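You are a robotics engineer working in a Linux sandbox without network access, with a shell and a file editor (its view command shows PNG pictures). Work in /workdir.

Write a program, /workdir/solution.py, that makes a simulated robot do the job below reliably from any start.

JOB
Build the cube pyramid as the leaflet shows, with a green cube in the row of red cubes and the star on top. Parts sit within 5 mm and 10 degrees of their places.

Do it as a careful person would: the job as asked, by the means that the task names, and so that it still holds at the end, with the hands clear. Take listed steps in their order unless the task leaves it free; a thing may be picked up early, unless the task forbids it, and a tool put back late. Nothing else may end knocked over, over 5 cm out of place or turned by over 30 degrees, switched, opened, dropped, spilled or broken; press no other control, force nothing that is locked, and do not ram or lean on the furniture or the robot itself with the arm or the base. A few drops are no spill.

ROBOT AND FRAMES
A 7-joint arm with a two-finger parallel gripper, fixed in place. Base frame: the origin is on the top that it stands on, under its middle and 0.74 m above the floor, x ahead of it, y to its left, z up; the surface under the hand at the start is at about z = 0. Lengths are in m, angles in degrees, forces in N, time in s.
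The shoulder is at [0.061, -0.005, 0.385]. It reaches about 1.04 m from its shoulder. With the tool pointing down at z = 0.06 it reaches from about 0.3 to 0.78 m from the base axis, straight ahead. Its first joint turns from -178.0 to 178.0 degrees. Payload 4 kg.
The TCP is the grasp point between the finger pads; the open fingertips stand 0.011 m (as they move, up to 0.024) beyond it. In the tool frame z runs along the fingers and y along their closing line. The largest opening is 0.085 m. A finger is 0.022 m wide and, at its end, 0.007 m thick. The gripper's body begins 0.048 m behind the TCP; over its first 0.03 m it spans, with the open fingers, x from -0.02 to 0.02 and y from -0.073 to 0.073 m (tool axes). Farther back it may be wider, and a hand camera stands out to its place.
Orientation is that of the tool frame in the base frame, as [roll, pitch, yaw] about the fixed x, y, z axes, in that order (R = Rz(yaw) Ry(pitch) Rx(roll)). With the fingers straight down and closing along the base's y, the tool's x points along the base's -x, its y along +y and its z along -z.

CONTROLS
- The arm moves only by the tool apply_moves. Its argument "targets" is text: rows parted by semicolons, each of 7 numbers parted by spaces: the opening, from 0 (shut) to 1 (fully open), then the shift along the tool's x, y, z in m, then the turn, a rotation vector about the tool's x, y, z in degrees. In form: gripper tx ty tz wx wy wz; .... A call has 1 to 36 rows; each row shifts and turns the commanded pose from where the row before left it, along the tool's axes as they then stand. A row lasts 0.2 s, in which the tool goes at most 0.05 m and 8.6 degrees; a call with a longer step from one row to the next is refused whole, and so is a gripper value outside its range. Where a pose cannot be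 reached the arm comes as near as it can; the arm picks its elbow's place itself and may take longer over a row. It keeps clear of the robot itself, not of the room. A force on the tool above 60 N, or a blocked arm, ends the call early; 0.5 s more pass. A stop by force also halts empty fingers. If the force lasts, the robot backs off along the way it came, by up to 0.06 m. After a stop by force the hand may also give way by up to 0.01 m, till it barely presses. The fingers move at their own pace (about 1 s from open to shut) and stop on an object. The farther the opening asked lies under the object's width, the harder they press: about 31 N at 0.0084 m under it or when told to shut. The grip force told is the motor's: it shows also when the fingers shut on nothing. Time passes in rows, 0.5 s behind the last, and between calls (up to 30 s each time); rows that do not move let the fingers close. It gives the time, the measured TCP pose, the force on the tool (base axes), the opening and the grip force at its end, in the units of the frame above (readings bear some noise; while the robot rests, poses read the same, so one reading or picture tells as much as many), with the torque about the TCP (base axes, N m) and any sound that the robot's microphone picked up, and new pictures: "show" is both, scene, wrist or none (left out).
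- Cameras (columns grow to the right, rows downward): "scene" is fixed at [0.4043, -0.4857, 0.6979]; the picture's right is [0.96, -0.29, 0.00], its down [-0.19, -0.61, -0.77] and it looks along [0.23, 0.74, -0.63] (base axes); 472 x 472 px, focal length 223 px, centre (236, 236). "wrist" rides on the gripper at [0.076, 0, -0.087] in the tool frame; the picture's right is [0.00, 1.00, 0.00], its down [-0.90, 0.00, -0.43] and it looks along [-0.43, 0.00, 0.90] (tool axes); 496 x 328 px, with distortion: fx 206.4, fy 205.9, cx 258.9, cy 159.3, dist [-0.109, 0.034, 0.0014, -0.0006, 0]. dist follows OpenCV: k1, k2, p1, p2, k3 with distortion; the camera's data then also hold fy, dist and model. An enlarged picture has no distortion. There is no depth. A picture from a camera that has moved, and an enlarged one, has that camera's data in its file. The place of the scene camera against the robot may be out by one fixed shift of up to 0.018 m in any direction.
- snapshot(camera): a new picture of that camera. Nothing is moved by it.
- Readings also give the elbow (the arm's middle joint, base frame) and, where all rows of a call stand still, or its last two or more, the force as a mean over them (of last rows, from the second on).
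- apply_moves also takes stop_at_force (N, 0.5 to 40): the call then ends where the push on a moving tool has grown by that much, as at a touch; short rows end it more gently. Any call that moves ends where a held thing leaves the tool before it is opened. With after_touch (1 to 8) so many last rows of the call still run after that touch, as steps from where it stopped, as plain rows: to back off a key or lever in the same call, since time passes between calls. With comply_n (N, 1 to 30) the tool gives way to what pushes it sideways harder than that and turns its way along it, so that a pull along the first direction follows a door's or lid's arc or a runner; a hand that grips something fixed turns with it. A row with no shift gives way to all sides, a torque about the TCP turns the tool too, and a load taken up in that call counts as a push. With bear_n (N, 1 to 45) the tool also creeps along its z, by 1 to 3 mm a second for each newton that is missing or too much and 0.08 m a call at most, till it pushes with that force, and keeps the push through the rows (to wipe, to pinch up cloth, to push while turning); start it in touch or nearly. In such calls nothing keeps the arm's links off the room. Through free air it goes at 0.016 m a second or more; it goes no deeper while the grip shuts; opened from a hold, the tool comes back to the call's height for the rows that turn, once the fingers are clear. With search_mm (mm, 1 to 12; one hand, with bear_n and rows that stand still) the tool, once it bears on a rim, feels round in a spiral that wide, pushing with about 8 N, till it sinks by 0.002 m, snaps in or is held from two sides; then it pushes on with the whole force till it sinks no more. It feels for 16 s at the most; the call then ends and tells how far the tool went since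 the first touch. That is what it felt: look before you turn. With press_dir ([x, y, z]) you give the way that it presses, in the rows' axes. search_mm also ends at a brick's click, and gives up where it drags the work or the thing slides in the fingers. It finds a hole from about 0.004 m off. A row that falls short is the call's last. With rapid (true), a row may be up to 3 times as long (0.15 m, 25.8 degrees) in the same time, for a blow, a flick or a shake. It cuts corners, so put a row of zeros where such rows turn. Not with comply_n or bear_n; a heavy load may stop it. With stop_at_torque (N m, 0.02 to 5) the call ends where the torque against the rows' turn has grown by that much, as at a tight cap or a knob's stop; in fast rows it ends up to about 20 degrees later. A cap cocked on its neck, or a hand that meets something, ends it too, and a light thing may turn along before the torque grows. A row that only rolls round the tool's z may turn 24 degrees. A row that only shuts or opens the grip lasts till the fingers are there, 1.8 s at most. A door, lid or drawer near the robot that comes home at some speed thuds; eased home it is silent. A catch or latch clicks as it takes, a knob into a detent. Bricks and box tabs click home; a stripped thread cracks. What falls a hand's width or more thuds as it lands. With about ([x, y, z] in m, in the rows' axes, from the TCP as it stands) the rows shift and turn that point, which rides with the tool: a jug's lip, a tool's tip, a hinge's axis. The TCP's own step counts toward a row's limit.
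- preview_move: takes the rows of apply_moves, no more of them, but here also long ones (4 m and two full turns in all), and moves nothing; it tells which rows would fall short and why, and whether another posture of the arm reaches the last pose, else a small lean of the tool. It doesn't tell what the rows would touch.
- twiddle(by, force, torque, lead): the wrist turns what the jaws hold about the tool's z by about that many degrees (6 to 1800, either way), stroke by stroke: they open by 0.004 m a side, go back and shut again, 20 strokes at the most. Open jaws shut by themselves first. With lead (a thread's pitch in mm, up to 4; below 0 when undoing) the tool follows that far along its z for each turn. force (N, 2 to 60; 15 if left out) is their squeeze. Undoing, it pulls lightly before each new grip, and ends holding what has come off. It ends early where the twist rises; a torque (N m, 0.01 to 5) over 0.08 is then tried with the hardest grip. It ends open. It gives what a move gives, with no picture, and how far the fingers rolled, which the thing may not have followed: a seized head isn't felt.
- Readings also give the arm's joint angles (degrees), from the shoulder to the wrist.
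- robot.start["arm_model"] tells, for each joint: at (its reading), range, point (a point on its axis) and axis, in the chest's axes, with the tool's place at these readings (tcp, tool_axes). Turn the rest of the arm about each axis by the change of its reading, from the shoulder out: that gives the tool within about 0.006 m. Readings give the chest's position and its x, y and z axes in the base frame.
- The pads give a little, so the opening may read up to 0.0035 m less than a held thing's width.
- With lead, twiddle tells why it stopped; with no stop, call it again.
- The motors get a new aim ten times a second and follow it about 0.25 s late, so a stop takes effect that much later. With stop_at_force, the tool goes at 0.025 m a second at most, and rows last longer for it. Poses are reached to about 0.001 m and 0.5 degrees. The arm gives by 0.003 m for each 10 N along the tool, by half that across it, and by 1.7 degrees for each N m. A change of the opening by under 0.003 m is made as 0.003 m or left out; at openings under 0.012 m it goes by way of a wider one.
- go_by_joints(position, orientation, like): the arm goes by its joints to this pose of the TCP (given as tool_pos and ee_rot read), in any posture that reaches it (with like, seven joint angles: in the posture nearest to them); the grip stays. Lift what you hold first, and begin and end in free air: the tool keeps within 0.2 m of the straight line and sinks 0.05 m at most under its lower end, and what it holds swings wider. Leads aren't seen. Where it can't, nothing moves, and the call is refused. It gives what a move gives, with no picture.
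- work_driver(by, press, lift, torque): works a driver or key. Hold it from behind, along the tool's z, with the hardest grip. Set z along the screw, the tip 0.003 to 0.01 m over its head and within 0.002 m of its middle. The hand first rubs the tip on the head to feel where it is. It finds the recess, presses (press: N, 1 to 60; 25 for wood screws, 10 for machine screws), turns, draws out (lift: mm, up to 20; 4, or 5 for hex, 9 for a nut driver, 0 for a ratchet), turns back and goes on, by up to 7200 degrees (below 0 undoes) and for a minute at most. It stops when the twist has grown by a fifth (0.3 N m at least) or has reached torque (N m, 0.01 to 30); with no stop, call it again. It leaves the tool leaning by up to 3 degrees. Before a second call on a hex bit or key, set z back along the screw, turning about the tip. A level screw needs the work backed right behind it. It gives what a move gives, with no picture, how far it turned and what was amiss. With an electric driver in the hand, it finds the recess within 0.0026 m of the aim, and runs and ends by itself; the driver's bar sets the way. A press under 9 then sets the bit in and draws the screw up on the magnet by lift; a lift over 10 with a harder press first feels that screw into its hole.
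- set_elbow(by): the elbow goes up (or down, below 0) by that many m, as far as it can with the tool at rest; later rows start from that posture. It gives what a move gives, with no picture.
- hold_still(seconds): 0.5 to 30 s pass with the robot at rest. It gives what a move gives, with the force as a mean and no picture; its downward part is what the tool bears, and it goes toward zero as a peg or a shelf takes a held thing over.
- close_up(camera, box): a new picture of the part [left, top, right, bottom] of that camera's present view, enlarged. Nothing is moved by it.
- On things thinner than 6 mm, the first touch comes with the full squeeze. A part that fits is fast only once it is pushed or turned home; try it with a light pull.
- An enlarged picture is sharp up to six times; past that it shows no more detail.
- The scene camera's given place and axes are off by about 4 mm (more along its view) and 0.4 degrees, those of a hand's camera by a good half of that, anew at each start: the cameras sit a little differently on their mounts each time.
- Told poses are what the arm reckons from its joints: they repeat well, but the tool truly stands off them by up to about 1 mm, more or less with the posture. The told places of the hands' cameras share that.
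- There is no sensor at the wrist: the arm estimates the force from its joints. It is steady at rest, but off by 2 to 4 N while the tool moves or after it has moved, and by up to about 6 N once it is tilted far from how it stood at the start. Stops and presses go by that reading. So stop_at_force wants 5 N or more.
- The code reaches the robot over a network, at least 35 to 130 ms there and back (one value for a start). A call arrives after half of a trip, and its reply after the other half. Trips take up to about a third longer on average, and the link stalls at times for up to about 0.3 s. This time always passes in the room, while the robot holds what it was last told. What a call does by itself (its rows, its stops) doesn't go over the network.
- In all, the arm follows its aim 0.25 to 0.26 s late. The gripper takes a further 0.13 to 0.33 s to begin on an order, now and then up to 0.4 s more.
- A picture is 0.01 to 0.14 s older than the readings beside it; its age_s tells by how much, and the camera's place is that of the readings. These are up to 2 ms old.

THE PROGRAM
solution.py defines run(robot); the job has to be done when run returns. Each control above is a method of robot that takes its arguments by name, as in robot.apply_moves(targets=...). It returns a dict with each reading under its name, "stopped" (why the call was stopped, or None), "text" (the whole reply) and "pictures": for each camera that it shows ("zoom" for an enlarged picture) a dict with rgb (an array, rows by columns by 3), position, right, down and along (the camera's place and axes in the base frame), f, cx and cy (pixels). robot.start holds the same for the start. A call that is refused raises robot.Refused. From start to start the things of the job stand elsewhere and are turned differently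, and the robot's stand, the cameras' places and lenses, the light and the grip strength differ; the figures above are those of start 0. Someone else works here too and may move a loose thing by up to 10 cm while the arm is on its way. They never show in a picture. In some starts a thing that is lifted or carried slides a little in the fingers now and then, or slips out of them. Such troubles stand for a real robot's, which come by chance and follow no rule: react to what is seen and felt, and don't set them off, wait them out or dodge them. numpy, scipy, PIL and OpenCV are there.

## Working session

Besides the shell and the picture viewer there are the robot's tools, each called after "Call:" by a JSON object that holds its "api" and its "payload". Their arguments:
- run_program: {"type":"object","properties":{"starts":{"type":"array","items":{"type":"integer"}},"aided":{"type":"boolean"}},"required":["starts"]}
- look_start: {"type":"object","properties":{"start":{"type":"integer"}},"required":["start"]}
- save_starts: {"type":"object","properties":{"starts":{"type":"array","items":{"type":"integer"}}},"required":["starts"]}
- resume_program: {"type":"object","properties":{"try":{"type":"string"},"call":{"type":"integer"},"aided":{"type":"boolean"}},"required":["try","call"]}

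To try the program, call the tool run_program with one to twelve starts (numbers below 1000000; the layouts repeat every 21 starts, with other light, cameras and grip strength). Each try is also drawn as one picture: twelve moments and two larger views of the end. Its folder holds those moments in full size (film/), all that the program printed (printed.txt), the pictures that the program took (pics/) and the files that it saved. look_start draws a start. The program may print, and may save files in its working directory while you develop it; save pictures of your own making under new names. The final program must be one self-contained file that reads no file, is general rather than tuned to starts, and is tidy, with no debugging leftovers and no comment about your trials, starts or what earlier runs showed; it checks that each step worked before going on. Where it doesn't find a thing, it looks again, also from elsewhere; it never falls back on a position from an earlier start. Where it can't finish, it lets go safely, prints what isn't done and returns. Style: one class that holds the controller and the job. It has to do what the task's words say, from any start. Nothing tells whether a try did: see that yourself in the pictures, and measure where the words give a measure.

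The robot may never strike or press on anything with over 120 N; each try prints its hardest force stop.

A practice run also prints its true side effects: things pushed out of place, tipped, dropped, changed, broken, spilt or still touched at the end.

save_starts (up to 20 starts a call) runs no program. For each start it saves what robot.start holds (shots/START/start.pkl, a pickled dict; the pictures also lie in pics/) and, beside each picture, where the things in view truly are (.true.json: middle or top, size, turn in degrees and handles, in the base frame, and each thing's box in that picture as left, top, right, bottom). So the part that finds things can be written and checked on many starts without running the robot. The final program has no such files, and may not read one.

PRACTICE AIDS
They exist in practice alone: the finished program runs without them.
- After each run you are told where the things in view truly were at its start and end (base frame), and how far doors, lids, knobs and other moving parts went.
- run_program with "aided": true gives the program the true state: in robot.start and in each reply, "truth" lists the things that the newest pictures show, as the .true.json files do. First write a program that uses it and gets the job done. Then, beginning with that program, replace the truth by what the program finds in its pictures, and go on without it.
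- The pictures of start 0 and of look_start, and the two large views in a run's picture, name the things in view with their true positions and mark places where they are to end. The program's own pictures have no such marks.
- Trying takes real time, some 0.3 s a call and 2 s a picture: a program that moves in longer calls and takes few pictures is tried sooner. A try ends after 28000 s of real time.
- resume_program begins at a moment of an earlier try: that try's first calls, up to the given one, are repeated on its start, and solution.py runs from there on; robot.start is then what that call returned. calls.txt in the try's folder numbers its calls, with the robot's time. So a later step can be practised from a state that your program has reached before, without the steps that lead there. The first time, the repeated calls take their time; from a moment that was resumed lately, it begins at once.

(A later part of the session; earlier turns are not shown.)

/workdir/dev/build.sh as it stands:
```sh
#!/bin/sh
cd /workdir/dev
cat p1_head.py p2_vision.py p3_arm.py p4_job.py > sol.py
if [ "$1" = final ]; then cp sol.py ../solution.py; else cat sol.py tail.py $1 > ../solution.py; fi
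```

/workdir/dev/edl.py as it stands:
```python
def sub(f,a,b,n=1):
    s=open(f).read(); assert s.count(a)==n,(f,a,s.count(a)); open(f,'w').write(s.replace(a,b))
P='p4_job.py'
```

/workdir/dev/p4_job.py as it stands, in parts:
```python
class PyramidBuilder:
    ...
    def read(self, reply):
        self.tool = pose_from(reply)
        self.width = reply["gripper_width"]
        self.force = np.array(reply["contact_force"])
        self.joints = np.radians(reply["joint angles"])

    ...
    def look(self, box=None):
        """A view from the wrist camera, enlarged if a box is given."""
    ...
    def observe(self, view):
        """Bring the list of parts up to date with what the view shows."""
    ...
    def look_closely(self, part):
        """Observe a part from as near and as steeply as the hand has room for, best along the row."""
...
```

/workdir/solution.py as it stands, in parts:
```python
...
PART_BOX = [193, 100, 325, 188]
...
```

```bash
cd /workdir; cat dev/p2_vision.py | tail -n 5 >/dev/null; cat dev/p3_arm.py; sed -n 1,330p dev/p4_job.py | head -c 29000 >/dev/null
```

```text
# Arm and plans

def pose_from(reply):
    return make_pose(reply["tool_pos"], Rotation.from_euler("xyz", reply["ee_rot"], True).as_matrix())


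def link_poses(tool):
    """The upper arm and the forearm, elbow up, for a tool pose; None if it is out of reach."""
    wrist = tool[:3, 3] - HAND_LENGTH * tool[:3, 2]
    span = np.linalg.norm(wrist - SHOULDER)
    if not 0.255 < span < 0.727:
        return None
    rise = np.arcsin((wrist - SHOULDER)[2] / span)
    upper = rise + np.arccos((UPPER_ARM ** 2 + span ** 2 - FOREARM ** 2) / (2 * UPPER_ARM * span))
    lower = rise - np.arccos((FOREARM ** 2 + span ** 2 - UPPER_ARM ** 2) / (2 * FOREARM * span))
    swing = turn("z", bearing_of(wrist))
    links = make_pose(SHOULDER, swing @ turn("y", -upper)), make_pose(wrist, swing @ turn("y", -lower))
    return links if links[1][:3, 0] @ tool[:3, 2] > np.cos(np.radians(110)) else None


def wrist_roll(tool):
    """How far the tool's heading is turned from the way that the arm points."""
    return wrap(tool_state(tool)[3] - bearing_of(tool[:3, 3] - HAND_LENGTH * tool[:3, 2]))


def clearance(tool, hand, room):
    """How far hand and arm stay from the room, and the hand from the robot; -1 if out of reach."""
    links = link_poses(tool)
    if links is None:
        return -1.0
    return min(separation(hand, tool, ROBOT_PACK),
               *(separation(pack, pose, room) for pack, pose in zip([hand, *ARM_LINKS], [tool, *links])))


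def backed_off(tool, rise=LIFT):
    """The tool drawn back and up by that height, halfway between its axis and the vertical."""
    way = UP - tool[:3, 2]
    return shifted(tool, way * rise / way[2])


def has_room(tool, opening, room):
    """Whether the open hand can go in to the tool pose and out again."""
    return all(clearance(backed_off(tool, rise), hand_pack(opening), room) > 0.002 + 0.05 * rise
               for rise in np.linspace(0, LIFT, 5))


def steps_between(start, end, stride, swing):
    """Poses from one tool pose to another, at most a stride and a swing apart."""
    count = int(max(distance(start, end) / stride, angle_between(start, end) / swing)) + 1
    return [blend(start, end, share) for share in np.arange(1, count + 1) / count]


def poses_along(states, stride, swing):
    """Tool poses along a line of tool states, with a pause at each corner."""
    poses = []
    for start, end in itertools.pairwise(states):
        change = end - start
        count = np.ceil(max(np.linalg.norm(change[:3]) / stride, np.linalg.norm(change[3:]) / swing))
        for share in np.r_[0, np.arange(1, count + 1) / count] if count else []:
            state = start + share * change
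            poses.append(tool_pose(state[:3], *state[3:]))
    return poses


def routes(start, end):
    """Lines of tool states from one state to another, the lower and straighter ones first."""
    for radius, share in [(None, 0.5), *itertools.product((0.45, 0.33, 0.6), (0.5, 0, 1))]:
        for height in (0.0, 0.16, 0.22, 0.3, 0.38):
            first, last = start.copy(), end.copy()
            first[2], last[2] = max(start[2], height), max(end[2], height)
            middle = []
            if radius:
                bearing = (bearing_of(start) + bearing_of(end)) / 2
                middle = [np.r_[(SHOULDER + radius * turn("z", bearing) @ X)[:2], max(first[2], last[2]),
                                (start + share * (end - start))[3:]]]
            yield [start, first, *middle, last, end]


def row_text(poses, opening):
    """The rows that lead through the poses, in the form that apply_moves takes."""
    rows = []
    for start, end in itertools.pairwise(poses):
        step = np.linalg.inv(start) @ end
        numbers = [opening / FULL_OPENING, *step[:3, 3], *Rotation.from_matrix(step[:3, :3]).as_rotvec(True)]
        rows.append(" ".join(f"{number:.6f}" for number in numbers))
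    return "; ".join(rows)


def righted(shape, pose):
    """The same pose, but for a cube with its axes renamed so that z points most nearly up."""
    if shape is not CUBE_SHAPE:
        return pose
    top = np.abs(pose[2, :3]).argmax()
    x, z = pose[:3, (top + 1) % 3], pose[:3, top] * np.sign(pose[2, top])
    return make_pose(pose[:3, 3], np.c_[x, np.cross(z, x), z])


def alike_poses(shape, pose):
    return [pose @ flat_pose(0, 0, 0, 2 * np.pi * i / shape.symmetry) for i in range(shape.symmetry)]


def resting_poses(shape):
    return [pose for rest in shape.rests for pose in alike_poses(shape, rest)]


def grasp_choices(part, plain):
    """The ways to grip a part, the upright, square, deep and roomy ones first; or only plain ones.

    Flat faces square themselves between the closing fingers if the hand is not too skew to them.
    """
    leans = np.radians(range(-20, 21, 5) if plain else range(-55, 80, 5))
    choices = []
    for rank, hold in enumerate(part.shape.holds[:1] if plain else part.shape.holds):
        free = hold.flat and not plain
        skews, ways = np.radians(range(-18, 19, 6) if free else [0]), FULL_GRIPS + EDGE_GRIPS * free
        for pose in alike_poses(part.shape, part.pose):
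            axis = pose[:3, :3] @ hold.axis
            heading = np.arctan2(axis[1], axis[0]) - np.pi / 2
            cost = rank + 0.05 * wrap(heading - bearing_of(pose[:3, 3])) ** 2
            if abs(axis[2]) < 0.5:
                choices += [(cost + abs(lean) + 4 * abs(skew) + way.cost, pose, hold, heading, lean, skew, way)
                            for lean, skew, way in itertools.product(leans, skews, ways)]
    for _, pose, hold, heading, lean, skew, way in sorted(choices, key=lambda choice: choice[0]):
        tool = tool_pose(carry(pose, hold.centre) + 0.006 * abs(np.sin(lean)) * UP, heading + skew, lean)
        tool = tool @ make_pose(way.shift)
        if abs(wrist_roll(tool)) < MOST_ROLL and link_poses(tool):
            yield Record(tool=tool, part_pose=pose, hold=hold,
                         opening=min(hold.width + 0.03 * abs(skew) + way.spare, FULL_OPENING))


def grip_of(grasp):
    """The part's pose in the tool frame once the closing fingers have squared it."""
    grip = np.linalg.inv(grasp.tool) @ grasp.part_pose
    grip[:3, :3] = Rotation.align_vectors(-Y, grip[:3, :3] @ grasp.hold.axis)[0].as_matrix() @ grip[:3, :3]
    grip[1, 3] = 0
    return grip


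def release_pose(shape, rest, grasp):
    """Where to let the gripped part go so that it comes to a resting pose, if the grip allows it.

    A hand that would have to lean far stands the part on an edge, from which it tips upright.
    """
    tool = rest @ np.linalg.inv(grasp.grip)
    lean = tool_state(tool)[4]
    tip = np.sign(lean) * np.clip(abs(lean) - np.radians(40), 0, np.radians(28)) * (rest[2, 2] > 0.9)
    pose = tool @ make_pose(rotation=turn("y", -tip)) @ grasp.grip
    pivot = shape.corners[carry(pose, shape.corners)[:, 2].argmin()]
    pose = shifted(pose, carry(rest, pivot) - carry(pose, pivot))
    tool = pose @ np.linalg.inv(grasp.grip)
    clear = separation(hand_pack(grasp.hold.width + RELEASE), tool, packed([TABLE])) > 0.003
    return pose if clear and tool[2, 2] < -0.62 and abs(tool[2, 1]) < 0.15 else None


def free_ways(part, obstacles):
    """The level directions that lead a part away from the obstacles, the freest first."""
    body, steps = packed(part.shape.solids), np.linspace(0, SHOVE, 6)
    ways = [turn("z", angle) @ X for angle in np.radians(range(0, 360, 15))]
    gaps = np.array([[separation(body, shifted(part.pose, step * way), obstacles) for step in steps]
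                     for way in ways])
    return [ways[i] for i in np.argsort(-gaps[:, -1])
            if (gaps[i] > min(gaps[i, 0], 0.01) - 0.002 + 0.15 * steps).all()]


def shove_choices(part, ways):
    """Lines of tool poses along which shut fingertips push a part one of the ways over the table."""
    for lean, way, aside, roll in itertools.product(np.radians([0, 20, -20, 40]), ways, (0, 0.012, -0.012),
                                                    np.radians(sorted(range(-120, 121, 30), key=abs))):
        behind = (part.shape.corners @ part.pose[:3, :3].T @ way).min() - 0.018
        tip = part.pose[:3, 3] + behind * way + aside * np.cross(UP, way)
        tool = tool_pose((*tip[:2], 0.006 + 0.011 * abs(np.sin(lean))), bearing_of(tip) + roll, lean)
        yield [shifted(tool @ make_pose(-finger_reach(0.0) * UP), step * way)
               for step in np.linspace(0, SHOVE + 0.01, 5)]


def pyramid_slots():
    """The places of the parts in the stand's frame, in the leaflet's order.

    The lip is how deep a part has to go into a close fit: the tray, or the star's own socket.
    """
    slots, below = [], []
    for level, colours in enumerate(ROWS):
        height = TRAY_FLOOR + (level + 0.5) * CUBE
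        below = [Record(name=f"{COLOUR_NAMES[colour]} cube {i + 1} of row {level + 1}", colour=colour,
                        shape=CUBE_SHAPE, rests_on=below[i:i + 2], part=None,
                        lip=0.0 if level else TRAY_RIM - TRAY_FLOOR,
                        pose=flat_pose((i - (len(colours) - 1) / 2) * PITCH, 0, height, 0))
                 for i, colour in enumerate(colours)]
        slots += below if level else [below[i] for i in (0, 1, 4, 3, 2)]
    seat = shifted(below[0].pose, (CUBE / 2 - STAR_SOCKET + STAR_HEIGHT / 2) * UP)
    return slots + [Record(name="star", colour=YELLOW, shape=STAR_SHAPE, rests_on=below, part=None,
                           lip=STAR_SOCKET, pose=seat)]


def suits(part, slot):
    return part.colour == slot.colour and part.shape is slot.shape


def solids_of(parts):
    return [solid for part in parts for solid in moved(part.shape.solids, part.pose)]


def neighbours(parts, others):
    return [part for part in parts if any(0 < distance(part.pose, other.pose) < 0.1 for other in others)]


def without(parts, *left_out):
    return [part for part in parts if all(part is not other for other in left_out)]
```

```bash
cd /workdir; sed -n 1,400p dev/p4_job.py
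```

```text
class PyramidBuilder:
    """The controller and the job. A step that fails raises RuntimeError and is planned anew."""

    def __init__(self, robot):
        self.robot = robot
        self.slots = pyramid_slots()
        self.stand = None
        self.leaflet = None
        self.spots = []
        self.parts = []
        self.lost = 0
        self.review_due = False
        self.held = None
        self.opening = FULL_OPENING
        self.read(robot.start)
        self.aim = self.tool
        self.mount = np.linalg.inv(self.tool) @ camera_pose(robot.start["pictures"]["wrist"])
        self.doubt = np.diag(np.r_[MOUNT_ERROR, FLAT] ** 2)

    # Moving

    def read(self, reply):
        self.tool = pose_from(reply)
        self.width = reply["gripper_width"]
        self.force = np.array(reply["contact_force"])
        self.joints = np.radians(reply["joint angles"])

    def follow(self, poses, **options):
        """Move through closely spaced poses; tells whether nothing stopped the arm."""
        for first in range(0, len(poses), 36):
            batch = poses[first:first + 36]
            reply = self.robot.apply_moves(targets=row_text([self.aim, *batch], self.opening), **options)
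            self.read(reply)
            self.aim = self.tool if reply["stopped"] else batch[-1]
            if self.held and self.width < self.held.hold.width - 0.006:
                self.held = None
                raise RuntimeError("the part slipped out of the fingers")
            if reply["stopped"]:
                return False
        return True

    def glide(self, poses):
        """Move through free air and come to rest; what the arm then misses by corrects the aim."""
        if not self.follow(poses + poses[-1:] * 2) or distance(self.tool, self.aim) > 0.008:
            raise RuntimeError("the arm was stopped on its way")
        self.aim = blend(self.aim, self.tool, 0.6)

    def move(self, goal):
        self.glide(steps_between(self.aim, goal, 0.025, np.radians(6)))

    def feel_toward(self, goal):
        """Move slowly, and no farther than to a touch; tells whether the way was free."""
        start, line = self.aim[:3, 3], goal[:3, 3] - self.aim[:3, 3]
        stride = np.clip(np.linalg.norm(line) / 6, 0.002, 0.005)
        if self.follow(steps_between(self.aim, goal, stride, np.radians(2)), stop_at_force=TOUCH_FORCE):
            return True
        self.aim = make_pose(start + line * ((self.tool[:3, 3] - start) @ line) / (line @ line), goal[:3, :3])
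        return False

    def settle(self, goal, tolerance):
        """Creep up on the goal until the held part's foot is that near it sideways, or touches."""
        foot, force = carry(self.held.grip, -self.held.shape.height / 2 * UP), self.force
        for attempt in range(8):
            miss = carry(goal, foot) - carry(self.tool, foot)
            if (np.linalg.norm(miss[:2]) < tolerance * (1 + attempt / 6) and abs(miss[2]) < 0.001
                    or np.linalg.norm(self.force - force) > 6):
                return
            self.move(goal)

    def set_opening(self, opening):
        self.opening = opening
        self.follow([self.aim])

    def can_follow(self, poses):
        """Whether the robot's own preview finds the poses in reach."""
        poses = poses[::-1][::len(poses) // 36 + 1][::-1]
        return "would fall short" not in self.robot.preview_move(
            targets=row_text([self.aim, *poses], self.opening))

    def route_to(self, goal):
        """The poses of the lowest route to the goal that is clear and in reach, if there is one."""
        start, end = tool_state(self.aim), tool_state(goal)
        roll = self.joints[6] + wrap(wrist_roll(self.aim) - self.joints[6])
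        end[3] = start[3] + wrap(end[3] - wrist_roll(goal)) - wrap(start[3] - roll) + wrist_roll(goal) - roll
        hand, room = self.hand(), self.room(self.parts)
        ends = [(pose, clearance(pose, hand, room) - 0.003) for pose in (self.aim, goal)]
        for margin, route in itertools.product((0.015, 0.005), routes(start, end)):
            if all(clearance(pose, hand, room) > min(margin, *(gap + 0.2 * distance(pose, at) for at, gap in ends))
                   for pose in poses_along(route, 0.02, np.radians(5))):
                poses = poses_along(route, 0.04, np.radians(8)) + [goal]
                if self.can_follow(poses):
                    return poses
        return None

    def unwind(self):
        """Rise above everything and go by the joints to a plain posture, with the elbow up."""
        self.follow(steps_between(self.aim, shifted(self.aim, (0.38 - self.aim[2, 3]) * UP), 0.025, 1))
        self.aim = self.tool
        if self.tool[2, 3] < 0.33:
            raise RuntimeError("the hand cannot rise")
        bearing = bearing_of((self.tool if self.stand is None else self.stand)[:3, 3])
        home = tool_pose(SHOULDER + 0.4 * turn("z", bearing) @ X, bearing)
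        self.read(self.robot.go_by_joints(
            position=home[:3, 3].tolist(), like=[np.degrees(bearing), 20, 0, 85, 0, 75, 0],
            orientation=Rotation.from_matrix(home[:3, :3]).as_euler("xyz", True).tolist()))
        self.aim = self.tool

    def travel(self, goal):
        """Go through free air to the goal; a flipped wrist or a dead end calls for a new posture."""
        flipped = self.joints[5] < 0 and abs(self.joints[4]) > 1.3
        poses = None if flipped else self.route_to(goal)
        if poses is None:
            self.unwind()
            poses = self.route_to(goal)
        if poses is None:
            raise RuntimeError("there is no clear route")
        self.glide(poses)

    def hand(self):
        if self.held:
            return packed(hand_solids(self.width) + moved(self.held.shape.solids, self.held.grip))
        return packed(hand_solids(self.width) + finger_solids(self.opening))

    def fixtures(self):
        if self.leaflet is None:
            return []
        return moved(LEAFLET_ROOM, self.leaflet) + moved(STAND_SHAPE.solids, self.stand)

    def room(self, parts):
        """What the arm has to keep clear of, with the given parts."""
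        return packed([TABLE] + self.fixtures() + solids_of(parts))

    # Seeing

    def look(self, box=None):
        """A view from the wrist camera, enlarged if a box is given."""
        if box is None:
            view = make_view(self.robot.snapshot(camera="wrist")["pictures"]["wrist"])
        else:
            view = make_view(self.robot.close_up(camera="wrist", box=box)["pictures"]["zoom"])
        view.tool, view.pose = self.tool, self.tool @ self.mount
        view.hand = moved(finger_solids(self.width), self.tool)
        if self.held:
            self.measure_grip(view, box is not None)
            view.hand += moved(self.held.shape.solids, self.tool @ self.held.grip)
        return view

    def fuse(self, view, fit, spread, pose=None):
        """Correct the camera's mount and the stand's pose by the edges of a fit.

        The fit is of the stand, or of a held part that is at the pose to within the spread; the
        part's corrected pose is returned.
        """
        def model(values):
            mount, stand = self.mount @ twist_pose(values[:6]), self.stand @ twist_pose(values[6:12])
            view.pose = view.tool @ mount
            return mount, stand, (stand if pose is None else pose) @ twist_pose(values[12:])

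        values, doubt = kalman_step(lambda values: edge_misses(view, fit, model(values)[2]),
                                    block_diag(self.doubt, np.diag(spread ** 2)))
        self.doubt = doubt[:12, :12]
        self.mount, self.stand, pose = model(values)
        return pose

    def measure_grip(self, view, enlarged):
        """Find the held part in the view; it can slide between the pads and turn about them."""
        part, axis = self.held, np.abs(self.held.hold.axis)
        blockers = solids_of(self.parts)
        slides = sorted(itertools.product((0, 1, -1, 2, -2), (0, -1, 1, -2, -3, -4), (0, 1, -1, 2, -2)),
                        key=lambda slide: np.abs(slide).sum())
        starts = (shifted(self.tool @ part.grip, 0.004 * (x * self.tool[:3, 0] + z * UP))
                  @ twist_pose(np.r_[0, 0, 0, 0.2 * angle * axis]) for x, z, angle in slides)
        fit = best_fit(view, part.shape, starts, np.r_[0.003 - 0.0023 * axis, 0.008 + 0.09 * axis], 0.003, blockers)
        if fit.share < 0.5 or fit.count < 25:
            return
        gripped = self.tool @ part.gripped
        slide = np.linalg.inv(gripped) @ fit.pose
        if abs(slide[2, 3]) > 0.0025 or angle_between(gripped, fit.pose) > np.radians(4.5):
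            part.gripped = np.linalg.inv(self.tool) @ fit.pose
            part.grip, part.slid = part.gripped, True
        elif enlarged:
            spread = np.r_[0.003 - 0.0028 * axis, 0.004 + 0.02 * part.slid * axis]
            spread[2] = 0.002 if part.slid else 0.0006
            part.grip = np.linalg.inv(self.tool) @ self.fuse(view, fit, spread, gripped)

    def sight_stand(self, view):
        """Follow the tray's rim, which seems to shift a little with the arm's posture."""
        fit = fit_edges(view, STAND_SHAPE, self.stand, (0.001, 0.001, 0.001, 0, 0, 0.005), 0.002,
                        solids_of(self.parts))
        if fit.share > 0.7 and fit.count > 12:
            self.doubt[6:, 6:] += np.diag(POSTURE_ERROR ** 2)
            self.fuse(view, fit, READING_ERROR)

    def scenery(self):
        return ROBOT_BODY + moved([LEAFLET_CARD], self.leaflet) + moved(STAND_SHAPE.solids, self.stand)

    def observe(self, view):
        """Bring the list of parts up to date with what the view shows."""
        for part in sorted(self.parts, key=lambda part: distance(part.pose, view.pose)):
            self.track(view, part)
        clear = open_area(view, moved([LEAFLET_CARD], self.leaflet))
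        least = 0.15 * (CUBE * view.f / view.pose[2, 3]) ** 2
        for colour in COLOUR_NAMES:
            known = clear & open_area(view, solids_of([part for part in self.parts if part.colour == colour]))
            for blob in blobs((view.labels == colour) & known, least)[:12]:
                self.discover(view, blob, colour, known & (blob | (view.labels == 0)), 2)
        self.match_slots()

    def fit_part(self, view, shape, pose, reach, blockers):
        """Fit a part as resting on the table or in a row, unless a tilted or raised pose fits far better."""
        rests = resting_poses(shape) + [make_pose(slot.pose[2, 3] * UP) for slot in self.slots if slot.shape is shape]
        rest = min(rests, key=lambda rest: np.linalg.norm(rest[2] - pose[2]))
        flat = Record(share=-1.0)
        if abs(rest[2, 3] - pose[2, 3]) < 0.01 and rest[2, :3] @ pose[2, :3] > 0.9:
            level = flat_pose(*pose[:2, 3], 0, yaw_of(pose @ np.linalg.inv(rest))) @ rest
            flat = fit_edges(view, shape, level, FLAT, reach, blockers, rest[:3, :3].T)
        if flat.share > 0.65:
            return flat
        free = fit_edges(view, shape, pose, FREE, reach, blockers)
        free.pose = righted(shape, free.pose)
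        clearly = rest[2, :3] @ free.pose[2, :3] < np.cos(np.radians(8))
        return free if flat.share < 0 or (free.share > 0.8 and (clearly or flat.share < 0.4)) else flat

    def track(self, view, part):
        """Refine a part's pose if the view is a good one, and forget the part if it is not there."""
        span = distance(view.pose, part.pose)
        if span > max(FAR, part.span) or self.is_covered(part):
            return
        blockers = self.scenery() + solids_of(without(self.parts, part))
        sight, cover = colour_cover(view, part.shape, part.pose, part.colour, blockers)
        seated = any(part is slot.part for slot in self.slots)
        if seated:
            good_view = self.over_tray(view.tool[:3, 3]) and view.pose[2, 3] - part.pose[2, 3] > 0.87 * span
        else:
            good_view = span < max(NEAR, 0.9 * part.span)
        if sight < (0.5 if seated else 0.35) or (cover > 0.5 and not good_view):
            return
        fit = self.fit_part(view, part.shape, part.pose, 0.001 + 0.008 * part.span, blockers)
        if fit.share > 0.65 and colour_cover(view, part.shape, fit.pose, part.colour, blockers)[1] > 0.5:
            if fit.count > 20 and (seated or sight > 0.7 or part.span < NEAR):
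                part.pose, part.span = fit.pose, span
        elif cover < 0.3 or (sight > 0.8 and fit.share < (0.4 if seated or span > NEAR else 0.65)):
            self.parts = without(self.parts, part)
        self.match_slots()

    def guess_part(self, view, blob, colour, known):
        """The likeliest part behind a patch of colour, on the table or on the stand, if any."""
        middle = middle_of(blob)
        levels = [0.0] + [level for level in TRAY_FLOOR + CUBE * np.arange(len(ROWS) + 1)
                          if self.over_tray(on_level(view, middle, level + CUBE / 2)[0])
                          and level < max([TRAY_FLOOR] + [part.pose[2, 3] for part in self.parts]) + CUBE * 0.6]
        blockers = self.scenery() + solids_of(self.parts)
        best, likeliest = 0.0, None
        for shape, level in itertools.product((CUBE_SHAPE, STAR_SHAPE)[:1 + (colour == YELLOW)], levels):
            for index, rest in enumerate(shape.rests):
                yaws = np.arange(0, 2 * np.pi / (1 if index else shape.symmetry), np.radians(10))
                share, pose = match_outline(view, shape, blob, known, [shifted(rest, level * UP)], yaws)
                if share < 0.65 or not self.within_reach(pose):
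                    continue
                span = distance(view.pose, pose)
                fit = self.fit_part(view, shape, pose, 0.002 + 0.006 * span, blockers)
                sight, cover = colour_cover(view, shape, fit.pose, colour, blockers)
                merit = share + 0.3 * fit.share * (span < 0.4) - 0.05 * (level > 0) - 0.1 * (index > 0)
                if (merit > best and sight > 0.4 and cover > 0.6 and (fit.share > 0.55 or share > 0.8)
                        and all(distance(fit.pose, part.pose) > 0.8 * CUBE for part in self.parts)):
                    best = merit
                    likeliest = Record(colour=colour, shape=shape, pose=fit.pose,
                                       span=span if sight > 0.7 else max(span, 0.4))
        return likeliest

    def discover(self, view, blob, colour, known, splits):
        """Add the part that a patch of colour shows, or the several that it is made of."""
        part = self.guess_part(view, blob, colour, known)
        span = np.linalg.norm(on_level(view, middle_of(blob), CUBE / 2)[0] - view.pose[:3, 3])
        if part:
            self.parts.append(part)
        elif splits and 1.5 < blob.sum() / (CUBE * view.f / span) ** 2 < 8:
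            for half in split_in_two(blob):
                self.discover(view, half, colour, known & (half | ~blob), splits - 1)

    def in_stand(self, point):
        return carry(np.linalg.inv(self.stand), point)

    def over_tray(self, point):
        return (np.abs(self.in_stand(point)[:2]) < np.add(TRAY_OUTER, 0.008)).all()

    def within_reach(self, pose):
        return (np.linalg.norm((pose[:3, 3] - SHOULDER)[:2]) < 1.02
                and carry(np.linalg.inv(self.leaflet), pose[:3, 3])[1] < 0.2)

    def match_slots(self):
        """Note which part sits in each slot, well within the tolerance and on a sound base."""
        for slot in self.slots:
            seat = self.stand @ slot.pose
            slot.part = next((part for part in self.parts
                              if suits(part, slot) and all(below.part for below in slot.rests_on)
                              and distance(part.pose, seat) < (0.0046 if part is slot.part else 0.0036)
                              and any(angle_between(pose, seat) < np.radians(7)
                                      for pose in alike_poses(CUBE_SHAPE, part.pose))), None)

    def is_covered(self, part):
        return any(part is below.part for slot in self.slots if slot.part for below in slot.rests_on)

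    def loose_parts(self):
        return without(self.parts, *(slot.part for slot in self.slots))

    def parts_for(self, slot):
        return [part for part in self.loose_parts() if suits(part, slot)]

    def parts_amiss(self):
        """The parts that lie on the stand but not in a slot, the highest first."""
        return sorted((part for part in self.loose_parts()
                       if part.pose[2, 3] > TRAY_FLOOR and self.over_tray(part.pose[:3, 3])),
                      key=lambda part: -part.pose[2, 3])

    def missing(self):
        """How many of the job's parts are nowhere to be seen."""
        parts = self.parts + ([self.held] if self.held else [])
        return sum(sum(suits(part, slot) for part in parts) <= sum(suits(other, slot) for other in self.slots[:i])
                   for i, slot in enumerate(self.slots))

    # Getting to know the room

    def find_stand(self):
        """The stand's rough pose, from the fixed camera or from turning the hand's camera."""
        views = [make_view(self.robot.snapshot(camera="scene")["pictures"]["scene"]), self.look()]
        bearing = bearing_of(self.aim[:3, 3])
        self.move(shifted(self.aim, max(0.0, 0.33 - self.aim[2, 3]) * UP))
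        for roll in np.radians([120, 40, -40, -120, 0]):
            share, stand = max(map(spot_stand, views), key=lambda match: match[0])
            if share > 0.7:
                return stand
            self.travel(tool_pose((*(SHOULDER + 0.36 * turn("z", 0.7 * bearing) @ X)[:2], 0.36), bearing + roll))
            views = [self.look()]
        raise RuntimeError("the stand is not to be seen")

    def survey(self):
        """Find the stand, its front, the leaflet and the parts, and calibrate the camera."""
        stand = self.find_stand()
        bearing = bearing_of(stand[:3, 3])
        rolls = np.radians([105, 0, -105]) * np.sign(self.joints[6] or 1)
        views = []
        for roll in rolls:
            self.travel(tool_pose(stand[:3, 3] + 0.42 * UP, bearing + roll, 0.15))
            views.append(self.look())
        share, stand = max(map(spot_stand, views), key=lambda match: match[0])
        if share < 0.7:
            raise RuntimeError("the stand is not where it seemed to be")
        leaflet, share = fit_leaflet(views, stand)
        if share < 0.5:
            raise RuntimeError("the leaflet is not to be seen")
        if carry(np.linalg.inv(stand), leaflet[:3, 3])[1] < 0:
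            stand = stand @ flat_pose(0, 0, 0, np.pi)
        self.stand, self.leaflet = stand, leaflet
        self.calibrate(bearing + rolls[::-1])
        for view in views:
            view.pose = view.tool @ self.mount
            self.observe(view)
        self.search()
        self.choose_spots()

    def calibrate(self, headings):
        """Look at the tray's rim from close by, with the hand turned to each of the headings."""
        sightings = 0
        for heading, lean in zip(headings, (0.3, -0.1, 0.3)):
            self.travel(tool_pose(carry(self.stand, TRAY_RIM * UP), heading, lean) @ make_pose((-0.022, 0, -0.155)))
            view = self.look(AHEAD_BOX)
            fit = fit_stand(view, self.stand)
            if fit.share > 0.7:
                self.fuse(view, fit, READING_ERROR + POSTURE_ERROR)
                sightings += 1
        if sightings < 2:
            raise RuntimeError("the stand's rim is not clearly seen")
        self.doubt[6:, 6:] += np.diag(4 * POSTURE_ERROR ** 2)

    def look_closely(self, part):
        """Observe a part from as near and as steeply as the hand has room for, best along the row."""
        hand, room, bearing = self.hand(), self.room(self.parts), bearing_of(part.pose[:3, 3])
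        rolls = [wrap(yaw_of(self.stand) - bearing, np.pi), *np.radians([0, 60, -60])]
        for back, lean, roll in itertools.product((0.1, 0.16, 0.25), np.radians([0, 20, -20, 40, 60]), rolls):
            tool = tool_pose(part.pose[:3, 3], bearing + roll, lean) @ make_pose(-back * UP)
            if clearance(tool, hand, room) > 0.02:
                self.travel(tool)
                self.observe(self.look())
                self.observe(self.look(PART_BOX))
                return

    def search(self):
        """Look over the table from one place after another until all parts are known.

        From afar the star can pass for a cube, so a yellow part too many is looked at closely.
        """
        places = [self.in_stand(self.aim[:3, 3])[:2], (0, -0.05), (0.2, -0.05), (-0.2, -0.05), (0, -0.2),
                  (0.35, 0), (-0.35, 0)]
        for (along, across), roll in itertools.product(places, np.radians([70, -70])):
            for part in self.loose_parts():
                if part.colour == YELLOW and part.span > NEAR and sum(suits(other, part) for other in self.parts) > 1:
                    self.look_closely(part)
```

```bash
cd /workdir; sed -n 400,760p dev/p4_job.py
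```

```text
                    self.look_closely(part)
            if not self.missing():
                break
            point = carry(self.stand, np.array([along, min(across, 0.08), 0.36])) - SHOULDER
            point[:2] *= np.clip(np.linalg.norm(point[:2]), 0.36, 0.62) / np.linalg.norm(point[:2])
            tool = tool_pose(SHOULDER + point, bearing_of(SHOULDER + point) + roll, 0.2)
            if clearance(tool, self.hand(), self.room(self.parts)) > 0.02:
                self.travel(tool)
                self.observe(self.look())
        self.lost = self.missing()

    def review(self):
        """Measure the pyramid's uncovered parts closely: after a mishap, and for the star's tight fit."""
        for slot in self.slots[::-1]:
            if slot.part and not self.is_covered(slot.part):
                slot.part.span = FAR
                self.look_closely(slot.part)
        self.review_due = False

    def choose_spots(self):
        """Places in reach, amid where the parts lie, to set a part down for a new grip."""
        patch = ConvexHull([pose[:2, 3] for pose in [self.stand, self.leaflet] + [part.pose for part in self.parts]])
        grid = carry(self.stand, np.array([(x, y, 0) for x in np.arange(-0.45, 0.46, 0.025)
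                                           for y in np.arange(-0.3, 0.11, 0.025)]))
        self.spots = [spot for spot in grid
                      if (patch.equations @ np.r_[spot[:2], 1]).max() < 0.03
                      and 0.28 < np.linalg.norm((spot - SHOULDER)[:2]) < 0.72 and bearing_of(spot) < 1.4
                      and (np.abs(self.in_stand(spot)[:2]) > (0.16, 0.095)).any()]

    # Planning

    def seat_for(self, slot, part, grasp):
        """The slot's pose on the stand, turned so that the hand has room to set the part there."""
        seats = [seat for seat in alike_poses(slot.shape, slot.pose) if abs(seat[1, :3] @ grasp.hold.axis) > 0.9]
        tools = [(self.stand @ seat @ np.linalg.inv(grasp.grip), seat) for seat in seats]
        room = self.room(without(self.parts, part))
        for tool, seat in sorted(tools, key=lambda pair: abs(wrist_roll(pair[0]))):
            if (abs(wrist_roll(tool)) < MOST_ROLL and tool[2, 2] < -0.9
                    and has_room(tool, grasp.hold.width + RELEASE, room)):
                return seat
        return None

    def free_spot(self):
        """Where to let the held part go, away from other parts, and the pose that it rests in then.

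        It is upright and easy to take if the grip allows; otherwise it lies ready to be righted.
        """
        part, room = self.held, self.room(self.parts)

        def gap(spot):
            return min([0.11] + [np.linalg.norm((other.pose[:3, 3] - spot)[:2]) for other in self.parts])

        def cost(spot):
            handy = (0.34 < np.linalg.norm((spot - SHOULDER)[:2]) < 0.65
                     and (np.abs(self.in_stand(spot)[:2]) > (0.19, 0.12)).any())
            return np.linalg.norm(spot - self.aim[:3, 3]) - 20 * gap(spot) - handy

        spots = sorted((spot for spot in self.spots if gap(spot) > 0.06), key=cost)[:60]
        ways = [(release, rest) for rest in resting_poses(part.shape)
                if (release := release_pose(part.shape, rest, part)) is not None]
        for (release, rest), roll, spot in itertools.product(ways, np.radians([0, 45, -45, 90, -90]), spots):
            place = flat_pose(*spot, bearing_of(spot) + roll - tool_state(self.tool_for(release))[3])
            placed = Record(shape=part.shape, pose=place @ rest)
            if has_room(self.tool_for(place @ release), part.hold.width + RELEASE, room) and (
                    not self.is_awkward(placed) if rest[2, 2] > 0.9 else self.righting_grasp(placed)):
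                return place @ release, placed.pose
        raise RuntimeError("there is no free spot on the table")

    def is_awkward(self, part):
        """Whether the part would be hard to grip plainly once the pyramid stands."""
        room = self.room([Record(shape=slot.shape, pose=self.stand @ slot.pose) for slot in self.slots[:-1]])
        return part.pose[2, 2] < 0.9 or not any(
            has_room(grasp.tool, grasp.opening, room) for grasp in grasp_choices(part, True))

    def grasps(self, part, plain):
        """The grasps of a part for which the hand has room, the best first."""
        room = self.room(without(self.parts, part))
        for grasp in grasp_choices(part, plain):
            if has_room(grasp.tool, grasp.opening, room):
                grasp.grip = grip_of(grasp)
                yield grasp

    def righting_grasp(self, part):
        """A grasp with which the part can be stood upright on the table, if there is one."""
        return next((grasp for grasp in self.grasps(part, False)
                     if release_pose(part.shape, part.shape.rests[0], grasp) is not None), None)

    def plan_grasp(self, part, slot):
        """A grasp with which the part can go into the slot or, without a slot, onto the table."""
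        if slot is None:
            return self.righting_grasp(part) or next(self.grasps(part, False), None)
        return next((grasp for grasp in self.grasps(part, True)
                     if self.seat_for(slot, part, grasp) is not None), None)

    def choose(self, slot):
        """The part to pick next, and the slot if it can go there directly; None if there is none.

        Parts that lie amiss on the stand come first, then those that are hard to grip. Where
        such a part or a wanted one can't be gripped, its neighbours are taken away.
        """
        loose = sorted(self.loose_parts(), key=lambda part: distance(part.pose, self.stand))
        awkward = self.parts_amiss()[:1] or list(filter(self.is_awkward, loose))
        wanted = [part for part in loose if suits(part, slot)]
        for parts in awkward, neighbours(loose, awkward), wanted, neighbours(loose, wanted):
            for goal, part in itertools.product((slot, None), parts):
                if (goal is None or suits(part, slot)) and self.plan_grasp(part, goal):
                    return part, goal
        return None

    def plan_shove(self, part):
        """A line of tool poses that pushes a part toward where it can be gripped, if there is one."""
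        others = without(self.parts, part)
        before, after = self.room(self.parts), self.room(others)

        def helps(way):
            pushed = [Record(shape=part.shape, pose=shifted(part.pose, count * SHOVE * way)) for count in (1, 2, 3)]
            return any(has_room(grasp.tool, grasp.opening, after)
                       for there in pushed for grasp in grasp_choices(there, False))

        ways = filter(helps, free_ways(part, packed(ROBOT_BODY + self.fixtures() + solids_of(others))))
        return next((line for line in shove_choices(part, ways)
                     if has_room(line[0], 0.0, before) and all(has_room(tool, 0.0, after) for tool in line)), None)

    # Handling

    def pick(self, part, slot):
        """Go to the part, look at it again and lift it; nothing is gripped if it has gone."""
        for looks in range(3):
            grasp = self.plan_grasp(part, slot)
            if grasp is None:
                raise RuntimeError("there is no room to grip the part")
            standoff, self.opening = backed_off(grasp.tool), grasp.opening
            near = distance(standoff, self.aim) < 0.012 and angle_between(standoff, self.aim) < 0.2
            (self.move if near else self.travel)(standoff)
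            if looks == 2 or (looks and near):
                break
            self.observe(self.look())
            part = next((other for other in self.parts_for(part) if distance(other.pose, part.pose) < 0.02), None)
            if part is None:
                return
        if abs(self.width - self.opening) > 0.004:
            self.set_opening(grasp.opening)
        self.feel_toward(grasp.tool)
        if distance(self.tool, grasp.tool) < 0.003:
            self.set_opening(0.0)
            if abs(self.width - grasp.hold.width) < 0.0035:
                grasp.tool = make_pose(self.tool[:3, 3], grasp.tool[:3, :3])
                part.grip = part.gripped = grip_of(grasp)
                part.hold, part.slid = grasp.hold, False
                self.held, self.parts = part, without(self.parts, part)
            else:
                self.set_opening(grasp.opening)
        self.move(standoff)
        if not self.held:
            self.observe(self.look())
            raise RuntimeError("the grip failed")

    def shove(self, line):
        """Push with shut fingers along a line of tool poses, and see where the part is then."""
        self.opening = 0.0
        self.travel(backed_off(line[0]))
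        if self.feel_toward(line[0]):
            self.feel_toward(line[-1])
        self.move(backed_off(self.aim))
        self.set_opening(FULL_OPENING)
        self.observe(self.look())

    def free_up(self, slot):
        """Look closely at the parts for the slot and, if none can be gripped, push one clear."""
        for part in self.parts_for(slot):
            self.look_closely(part)
        if self.choose(slot):
            return
        for part in self.parts_for(slot):
            line = part.pose[2, 3] < TRAY_RIM and self.plan_shove(part)
            if line:
                self.shove(line)
                return
        raise RuntimeError(f"no part can be had for the {slot.name}")

    def tool_for(self, pose, rise=0.0):
        """The tool pose that holds the part that high above a pose."""
        return shifted(pose, rise * UP) @ np.linalg.inv(self.held.grip)

    def lower(self, pose, rise):
        """Take the held part straight down to that height above the pose; tells if it got there."""
        level = self.tool_for(pose, rise)[2, 3]
        self.feel_toward(shifted(self.aim, (level - self.tool[2, 3]) * UP))
        return self.tool[2, 3] < level + 0.0022

    def let_go(self, pose):
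        """Open the fingers, draw back and see whether the part stands at the pose."""
        part, self.held = self.held, None
        part.pose, part.span = righted(part.shape, pose), 0.25
        self.parts.append(part)
        self.set_opening(min(part.hold.width + RELEASE, FULL_OPENING))
        self.move(backed_off(self.aim))
        self.observe(self.look())

    def set_down(self):
        """Stand the held part on a free spot of the table."""
        release, rest = self.free_spot()
        self.travel(backed_off(self.tool_for(release)))
        self.observe(self.look())
        if any(distance(other.pose, rest) < 0.055 for other in self.parts):
            raise RuntimeError("the spot on the table is taken")
        self.look(HELD_BOX)
        goal = self.tool_for(release)
        self.move(backed_off(goal))
        self.feel_toward(goal)
        if self.tool[2, 3] > goal[2, 3] + 0.025:
            self.move(backed_off(goal))
            raise RuntimeError("the part met something above the table")
        self.let_go(rest)

    def spaced(self, slot, seat, gap):
        """The seat's place in the room, that far from its neighbours and the tray's ends.

        The cubes in the tray close up toward its ends, which leaves room for the middle one.
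        """
        if slot.shape is STAR_SHAPE:
            top, pose = slot.rests_on[0].part.pose, self.stand @ seat
            return flat_pose(*top[:2, 3], pose[2, 3], yaw_of(pose) + wrap(yaw_of(top) - yaw_of(pose), np.pi / 2))
        low, high = np.array([-1, 1]) * (TRAY_INNER[0] - CUBE / 2) - seat[0, 3]
        for part in self.parts:
            along, across, up = self.in_stand(part.pose[:3, 3]) - seat[:3, 3]
            if abs(up) < CUBE / 3 and abs(across) < CUBE / 2:
                low, high = (max(low, along + CUBE), high) if along < 0 else (low, min(high, along - CUBE))
        if high - low < -0.002 or low > 0.004 or high < -0.004:
            raise RuntimeError(f"the place of the {slot.name} is not free")
        wish = 0.0 if slot.rests_on else 0.001 * np.sign(seat[0, 3])
        shift = np.clip(wish, low + gap, high - gap) if high - low > 2 * gap else (low + high) / 2
        return self.stand @ shifted(seat, shift * X)

    def look_at_seat(self, slot):
        """See the held part, the stand and the parts around the slot in one picture."""
        view = self.look(HELD_BOX)
        if not slot.rests_on:
            self.sight_stand(view)
        self.observe(view)
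        if not all(below.part for below in slot.rests_on):
            raise RuntimeError(f"the {slot.name} has no sound base")

    def insert(self, slot, seat, start, end, nudges):
        """Line the held part up at one height over its seat and lower it to the other."""
        for nudge in nudges:
            self.look_at_seat(slot)
            entry = shifted(self.spaced(slot, seat, 0.003), turn("z", tool_state(self.aim)[3])[:, :2] @ nudge / 1000)
            self.settle(self.tool_for(entry, start), 0.0003 + 0.008 * start)
            if self.lower(entry, end):
                return
            self.move(shifted(self.aim, (self.tool_for(entry, start)[2, 3] - self.aim[2, 3]) * UP))
        raise RuntimeError(f"the {slot.name} does not go into its place")

    def place(self, slot, seat):
        """Bring the held part in from the side, line it up over its seat and lower it."""
        is_cube = slot.shape is CUBE_SHAPE
        hover = 0.015 + (CUBE if is_cube else slot.lip)
        side = np.sign(self.in_stand(self.aim[:3, 3])[1]) * Y
        self.travel(self.tool_for(self.stand @ shifted(seat, 0.06 * side), hover))
        self.look_at_seat(slot)
        if self.seat_for(slot, self.held, self.held) is None:
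            return
        self.move(self.tool_for(self.spaced(slot, seat, 0.003), hover))
        self.insert(slot, seat, hover, slot.lip + 0.003, GAP_NUDGES)
        if slot.lip:
            self.insert(slot, seat, slot.lip + 0.003, slot.lip - 0.004, TRAY_NUDGES if is_cube else SOCKET_NUDGES)
        goal = self.spaced(slot, seat, 0.001 if slot.rests_on else 0.0003)
        if is_cube:
            self.settle(self.tool_for(goal, 0.0025), 0.0007)
        self.lower(goal, -0.001)
        self.let_go(self.tool @ self.held.grip)
        self.review_due = slot is self.slots[-2]

    # The job

    def fill(self, slot):
        """One step toward filling the slot."""
        if self.held:
            ready = suits(self.held, slot) and not self.review_due and not self.parts_amiss()
            seat = self.seat_for(slot, self.held, self.held) if ready else None
            if seat is None:
                self.set_down()
            else:
                self.place(slot, seat)
            return
        if self.missing() > self.lost or not self.parts_for(slot):
            self.search()
        if self.review_due:
            self.review()
        for slot in self.open_slots()[:1]:
            choice = self.choose(slot)
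            if choice:
                self.pick(*choice)
            else:
                self.free_up(slot)

    def open_slots(self):
        return [slot for slot in self.slots if not slot.part]

    def inspect(self):
        """Take the hand clear of the pyramid and look at it once more, from the side."""
        for across in (-0.11, 0.11):
            tool = tool_pose(carry(self.stand, np.array([0, across, 0.37])), tool_state(self.aim)[3])
            if clearance(tool, self.hand(), self.room(self.parts)) > 0.03:
                self.travel(tool)
                break
        self.observe(self.look())

    def withdraw(self):
        """Draw the hand back from whatever it stands close to."""
        if distance(self.aim, self.tool) > 0.004:
            self.aim = self.tool
        if self.aim[2, 3] < 0.09 or (self.stand is not None and self.over_tray(self.aim[:3, 3])):
            self.move(backed_off(self.aim, 0.05))

    def attempt(self, *steps):
        """Take the steps in turn; tells whether all of them worked."""
        try:
            for step in steps:
                step()
        except (RuntimeError, self.robot.Refused) as trouble:
            print(f"Setback: {trouble}.")
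            return False
        return True

    def advance(self):
        """Do what is next."""
        if not self.spots:
            self.survey()
        else:
            self.fill(self.open_slots()[0])
        if not self.open_slots():
            self.inspect()

    def run(self):
        setbacks = 0
        for _ in range(MOST_STEPS):
            if not self.attempt(self.advance):
                setbacks += 1
                self.review_due = True
                self.attempt(self.withdraw)
            if not self.open_slots():
                print("The pyramid stands, with the star on top.")
                return
            if setbacks > MOST_SETBACKS:
                break
        for _ in range(3):
            if self.held and not self.attempt(self.set_down):
                self.attempt(self.withdraw)
        print("Not done:", ", ".join(slot.name for slot in self.open_slots()))


def run(robot):
    PyramidBuilder(robot).run()
```

```bash
cd /workdir/dev; cp p4_job.py old/p4_before_ed9.py; cat > ed9.py <<'EOF'
from edl import *
sub(P, """                self.observe(self.look())
                self.observe(self.look(PART_BOX))
                return
""", """                self.observe(self.look())
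                return
""")
sub(P, """                self.look_closely(slot.part)
        self.review_due = False""", """                self.look_closely(slot.part)
                self.observe(self.look(PART_BOX))
        self.review_due = False""")
EOF
python3 ed9.py; ./build.sh; python3 -c "import ast;ast.parse(open('/workdir/solution.py').read())"; cat summ.sh; cat tail.py | head -100; ls ../runs | tail -30
```

```text
#!/bin/sh
for d in /workdir/runs/$1_*; do echo "== $(basename $d) $(grep END $d/log.txt | cut -c1-40) slid $(grep -c SLID $d/log.txt) setdown $(grep -c 'SET DOWN' $d/log.txt) gone $(grep -c GONE $d/log.txt) moves $(grep -c ' move' $d/log.txt)"; grep -E "TROUBLE|PREVIEW|NOT SEEN|CHAOS|UNWIND|SHOVE" $d/log.txt | grep -v "slipped out" | cut -c1-110 | head -${2:-8}; done


# ---- development logging
import pickle as _pickle, time as _time
_LOG = open("log.txt", "w", buffering=1)
_S = Record(calls=0, time=0.0, states=[])
def _log(*a): print(f"[{_S.calls} {_S.time:.0f}s]", *a, file=_LOG)
def _mm(v): return (np.asarray(v) * 1e3).round(1).tolist()
def _dg(v): return np.degrees(v).round(1).tolist()
def _ps(p): return f"{_mm(p[:3,3])} yaw {_dg(yaw_of(p))} tilt {_dg(np.arccos(min(1,p[2,2])))}"
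def _pn(p): return f"{COLOUR_NAMES[p.colour]}{'*' if p.shape is STAR_SHAPE else ''}@{_ps(p.pose)}"
class _Proxy:
    def __init__(s, r): s.r = r; s.start = r.start; s.Refused = r.Refused
    def __getattr__(s, name):
        def call(**k):
            _S.calls += 1
            out = getattr(s.r, name)(**k)
            _S.time = out.get("time", _S.time); _S.last = out
            if name == "preview_move" and "would fall short" in out: _log("PREVIEW", out["would fall short"][:200])
            if name == "set_elbow": _log("set_elbow", out["joint angles"])
            if out.get("stopped"): _log("STOPPED", out["stopped"][:150], out.get("contact_force"))
            if out.get("sound"): _log("SOUND", out["sound"])
            return out
        return call
def _wrap(name, before=None, after=None):
    old = getattr(PyramidBuilder, name)
    def new(self, *a, **k):
        token = before(self, *a, **k) if before else None
        try: out = old(self, *a, **k)
        except RuntimeError as e:
            if not getattr(e, "logged", 0): _log("TROUBLE in", name, e); e.logged = 1
            raise
        if after: after(self, out, token, *a, **k)
        return out
    setattr(PyramidBuilder, name, new)
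def _plain(p): return dict(colour=p.colour, star=p.shape is STAR_SHAPE, pose=p.pose, span=p.span, grip=getattr(p, "grip", None), gripped=getattr(p, "gripped", None), slid=getattr(p, "slid", False), hold=next((i for i, h in enumerate(p.shape.holds) if h is getattr(p, "hold", None)), 0))
def _snap(self, *a):
    _S.states.append(dict(call=_S.calls + 1, mount=self.mount, doubt=self.doubt.copy(), stand=self.stand, leaflet=self.leaflet, tool=self.tool, width=self.width, parts=[_plain(p) for p in self.parts], held=self.held and _plain(self.held)))
    _pickle.dump(_S.states, open("states.pkl", "wb"))
_wrap("look", _snap)
_wrap("follow", None, lambda s, o, t, poses, **k: _log(" move", len(poses), "F" if k else "", _mm(s.tool[:3, 3]), _dg(tool_state(s.tool)[3:]), "err", _mm(s.tool[:3, 3] - poses[-1][:3, 3]), "j", np.degrees(s.joints).round().astype(int).tolist(), "e", round(_S.last["elbow"][2] * 1e3), "w", round(s.width * 1e3, 1), "f", _S.last.get("contact_force")))
_wrap("travel")
_wrap("unwind", lambda s: _log("UNWIND", _dg(s.joints)), lambda s, o, t: _log("  unwound", _dg(s.joints), _S.last.get("text", "")[:200].replace("\n", " ")))
def _cal(s): return f"mount {_mm((np.linalg.inv(_S.m0) @ s.mount)[:3, 3])} {_mm(cv2.Rodrigues((np.linalg.inv(_S.m0) @ s.mount)[:3, :3].copy())[0].ravel())} stand {_mm(s.stand[:2, 3])} {round(np.degrees(yaw_of(s.stand)), 2)}"
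_wrap("fuse", None, lambda s, o, t, view, fit, spread, pose=None: pose is None and _log("  rim", round(fit.share, 2), fit.count, _cal(s)))
_wrap("calibrate", None, lambda s, o, t, h: _log("CAL", _cal(s), "leaflet", _ps(s.leaflet)))
def _obs(s, o, old, view):
    for p, pose in old:
        if not any(p is q for q in s.parts): _log("  GONE", _pn(p))
        elif distance(p.pose, pose) > 0.004: _log("  MOVED", _pn(p), _mm(distance(p.pose, pose)))
    new = [p for p in s.parts if not any(p is q for q, _ in old)]
    if len(new) > 8: _log("  NEW", len(new))
    else:
        for p in new: _log("  NEW", _pn(p))
_wrap("observe", lambda s, v: [(p, p.pose) for p in s.parts], _obs)
_best_fit = best_fit
def best_fit(*a):
    _S.fit = _best_fit(*a); return _S.fit
def _gr(s, o, old, view, big):
    d = s.held.grip[:3, 3]
    _log("  grip", _mm(d), "change", _mm(d - old[:3, 3]), np.degrees(cv2.Rodrigues(s.held.grip[:3, :3] @ old[:3, :3].T)[0].ravel()).round(1), "share", round(_S.fit.share, 2), _S.fit.count, "free", _mm((np.linalg.inv(s.tool) @ _S.fit.pose)[:3, 3]), _dg(angle_between(s.tool @ s.held.grip, _S.fit.pose)), "SLID" if s.held.slid else "")
_wrap("measure_grip", lambda s, v, big: s.held.grip, _gr)
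_wrap("pick", lambda s, p, slot: _log("PICK", _pn(p), "for", slot and slot.name))
_wrap("place", lambda s, slot, seat: _log("PLACE", slot.name))
_wrap("set_down", lambda s: _log("SET DOWN"))
_wrap("free_up", lambda s, slot: _log("FREE UP", slot.name))
_wrap("shove", lambda s, l: _log("SHOVE", _mm(l[0][:3, 3]), _mm(l[-1][:3, 3]), _dg(tool_state(l[0])[3:])))
_wrap("review", lambda s: _log("REVIEW", [_mm(s.in_stand(x.part.pose[:3, 3])[:2]) for x in s.slots if x.part and not s.is_covered(x.part)]), lambda s, o, t: _log("  reviewed", [_mm(s.in_stand(x.part.pose[:3, 3])[:2]) for x in s.slots if x.part and not s.is_covered(x.part)]))
_wrap("search", lambda s: s.missing() and _log("SEARCH missing", s.missing()))
def _low(s, o, t, pose, rise):
    q = np.linalg.inv(pose) @ s.tool @ s.held.grip
    _log("  lower", "ok" if o else "JAM", "to", _mm(rise), "at", _mm((s.tool @ s.held.grip)[:3, 3] - pose[:3, 3]), "in stand", _mm(s.in_stand((s.tool @ s.held.grip)[:3, 3])), "f", _S.last.get("contact_force"), _S.last.get("ft_torque"))
_wrap("lower", None, _low)
def _lg(s, o, p, *a):
    q = np.linalg.inv(s.stand) @ p.pose
    _log("  RELEASED", "seen" if any(p is x for x in s.parts) else "NOT SEEN", _mm(q[:3, 3]), _dg(wrap(yaw_of(q), np.pi / 2)), "tilt", _dg(np.arccos(min(1, q[2, 2]))), "span", round(p.span, 2), "filled", sum(bool(x.part) for x in s.slots))
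_wrap("let_go", lambda s, *a: s.held, _lg)
def run(robot):
    b = PyramidBuilder(_Proxy(robot))
    t = _time.time(); _S.m0 = b.mount
    try: b.run()
    finally:
        _log("END real", round(_time.time() - t), "cpu", round(_time.process_time()))
        if b.stand is not None:
            _log("STAND", *b.stand[:2, 3], yaw_of(b.stand), _cal(b))
            for p in b.parts: _log(" final", _pn(p))
019_start2
019_start34
020_start0
020_start1
020_start3
020_start4
020_start5
020_start6
020_start7
020_start9
021_start3
022_start0
022_start10
022_start11
022_start12
022_start14
022_start15
022_start16
022_start8
023_start10
023_start12
023_start19
024_start10
024_start12
024_start13
024_start17
024_start18
024_start19
024_start2
024_start20
```

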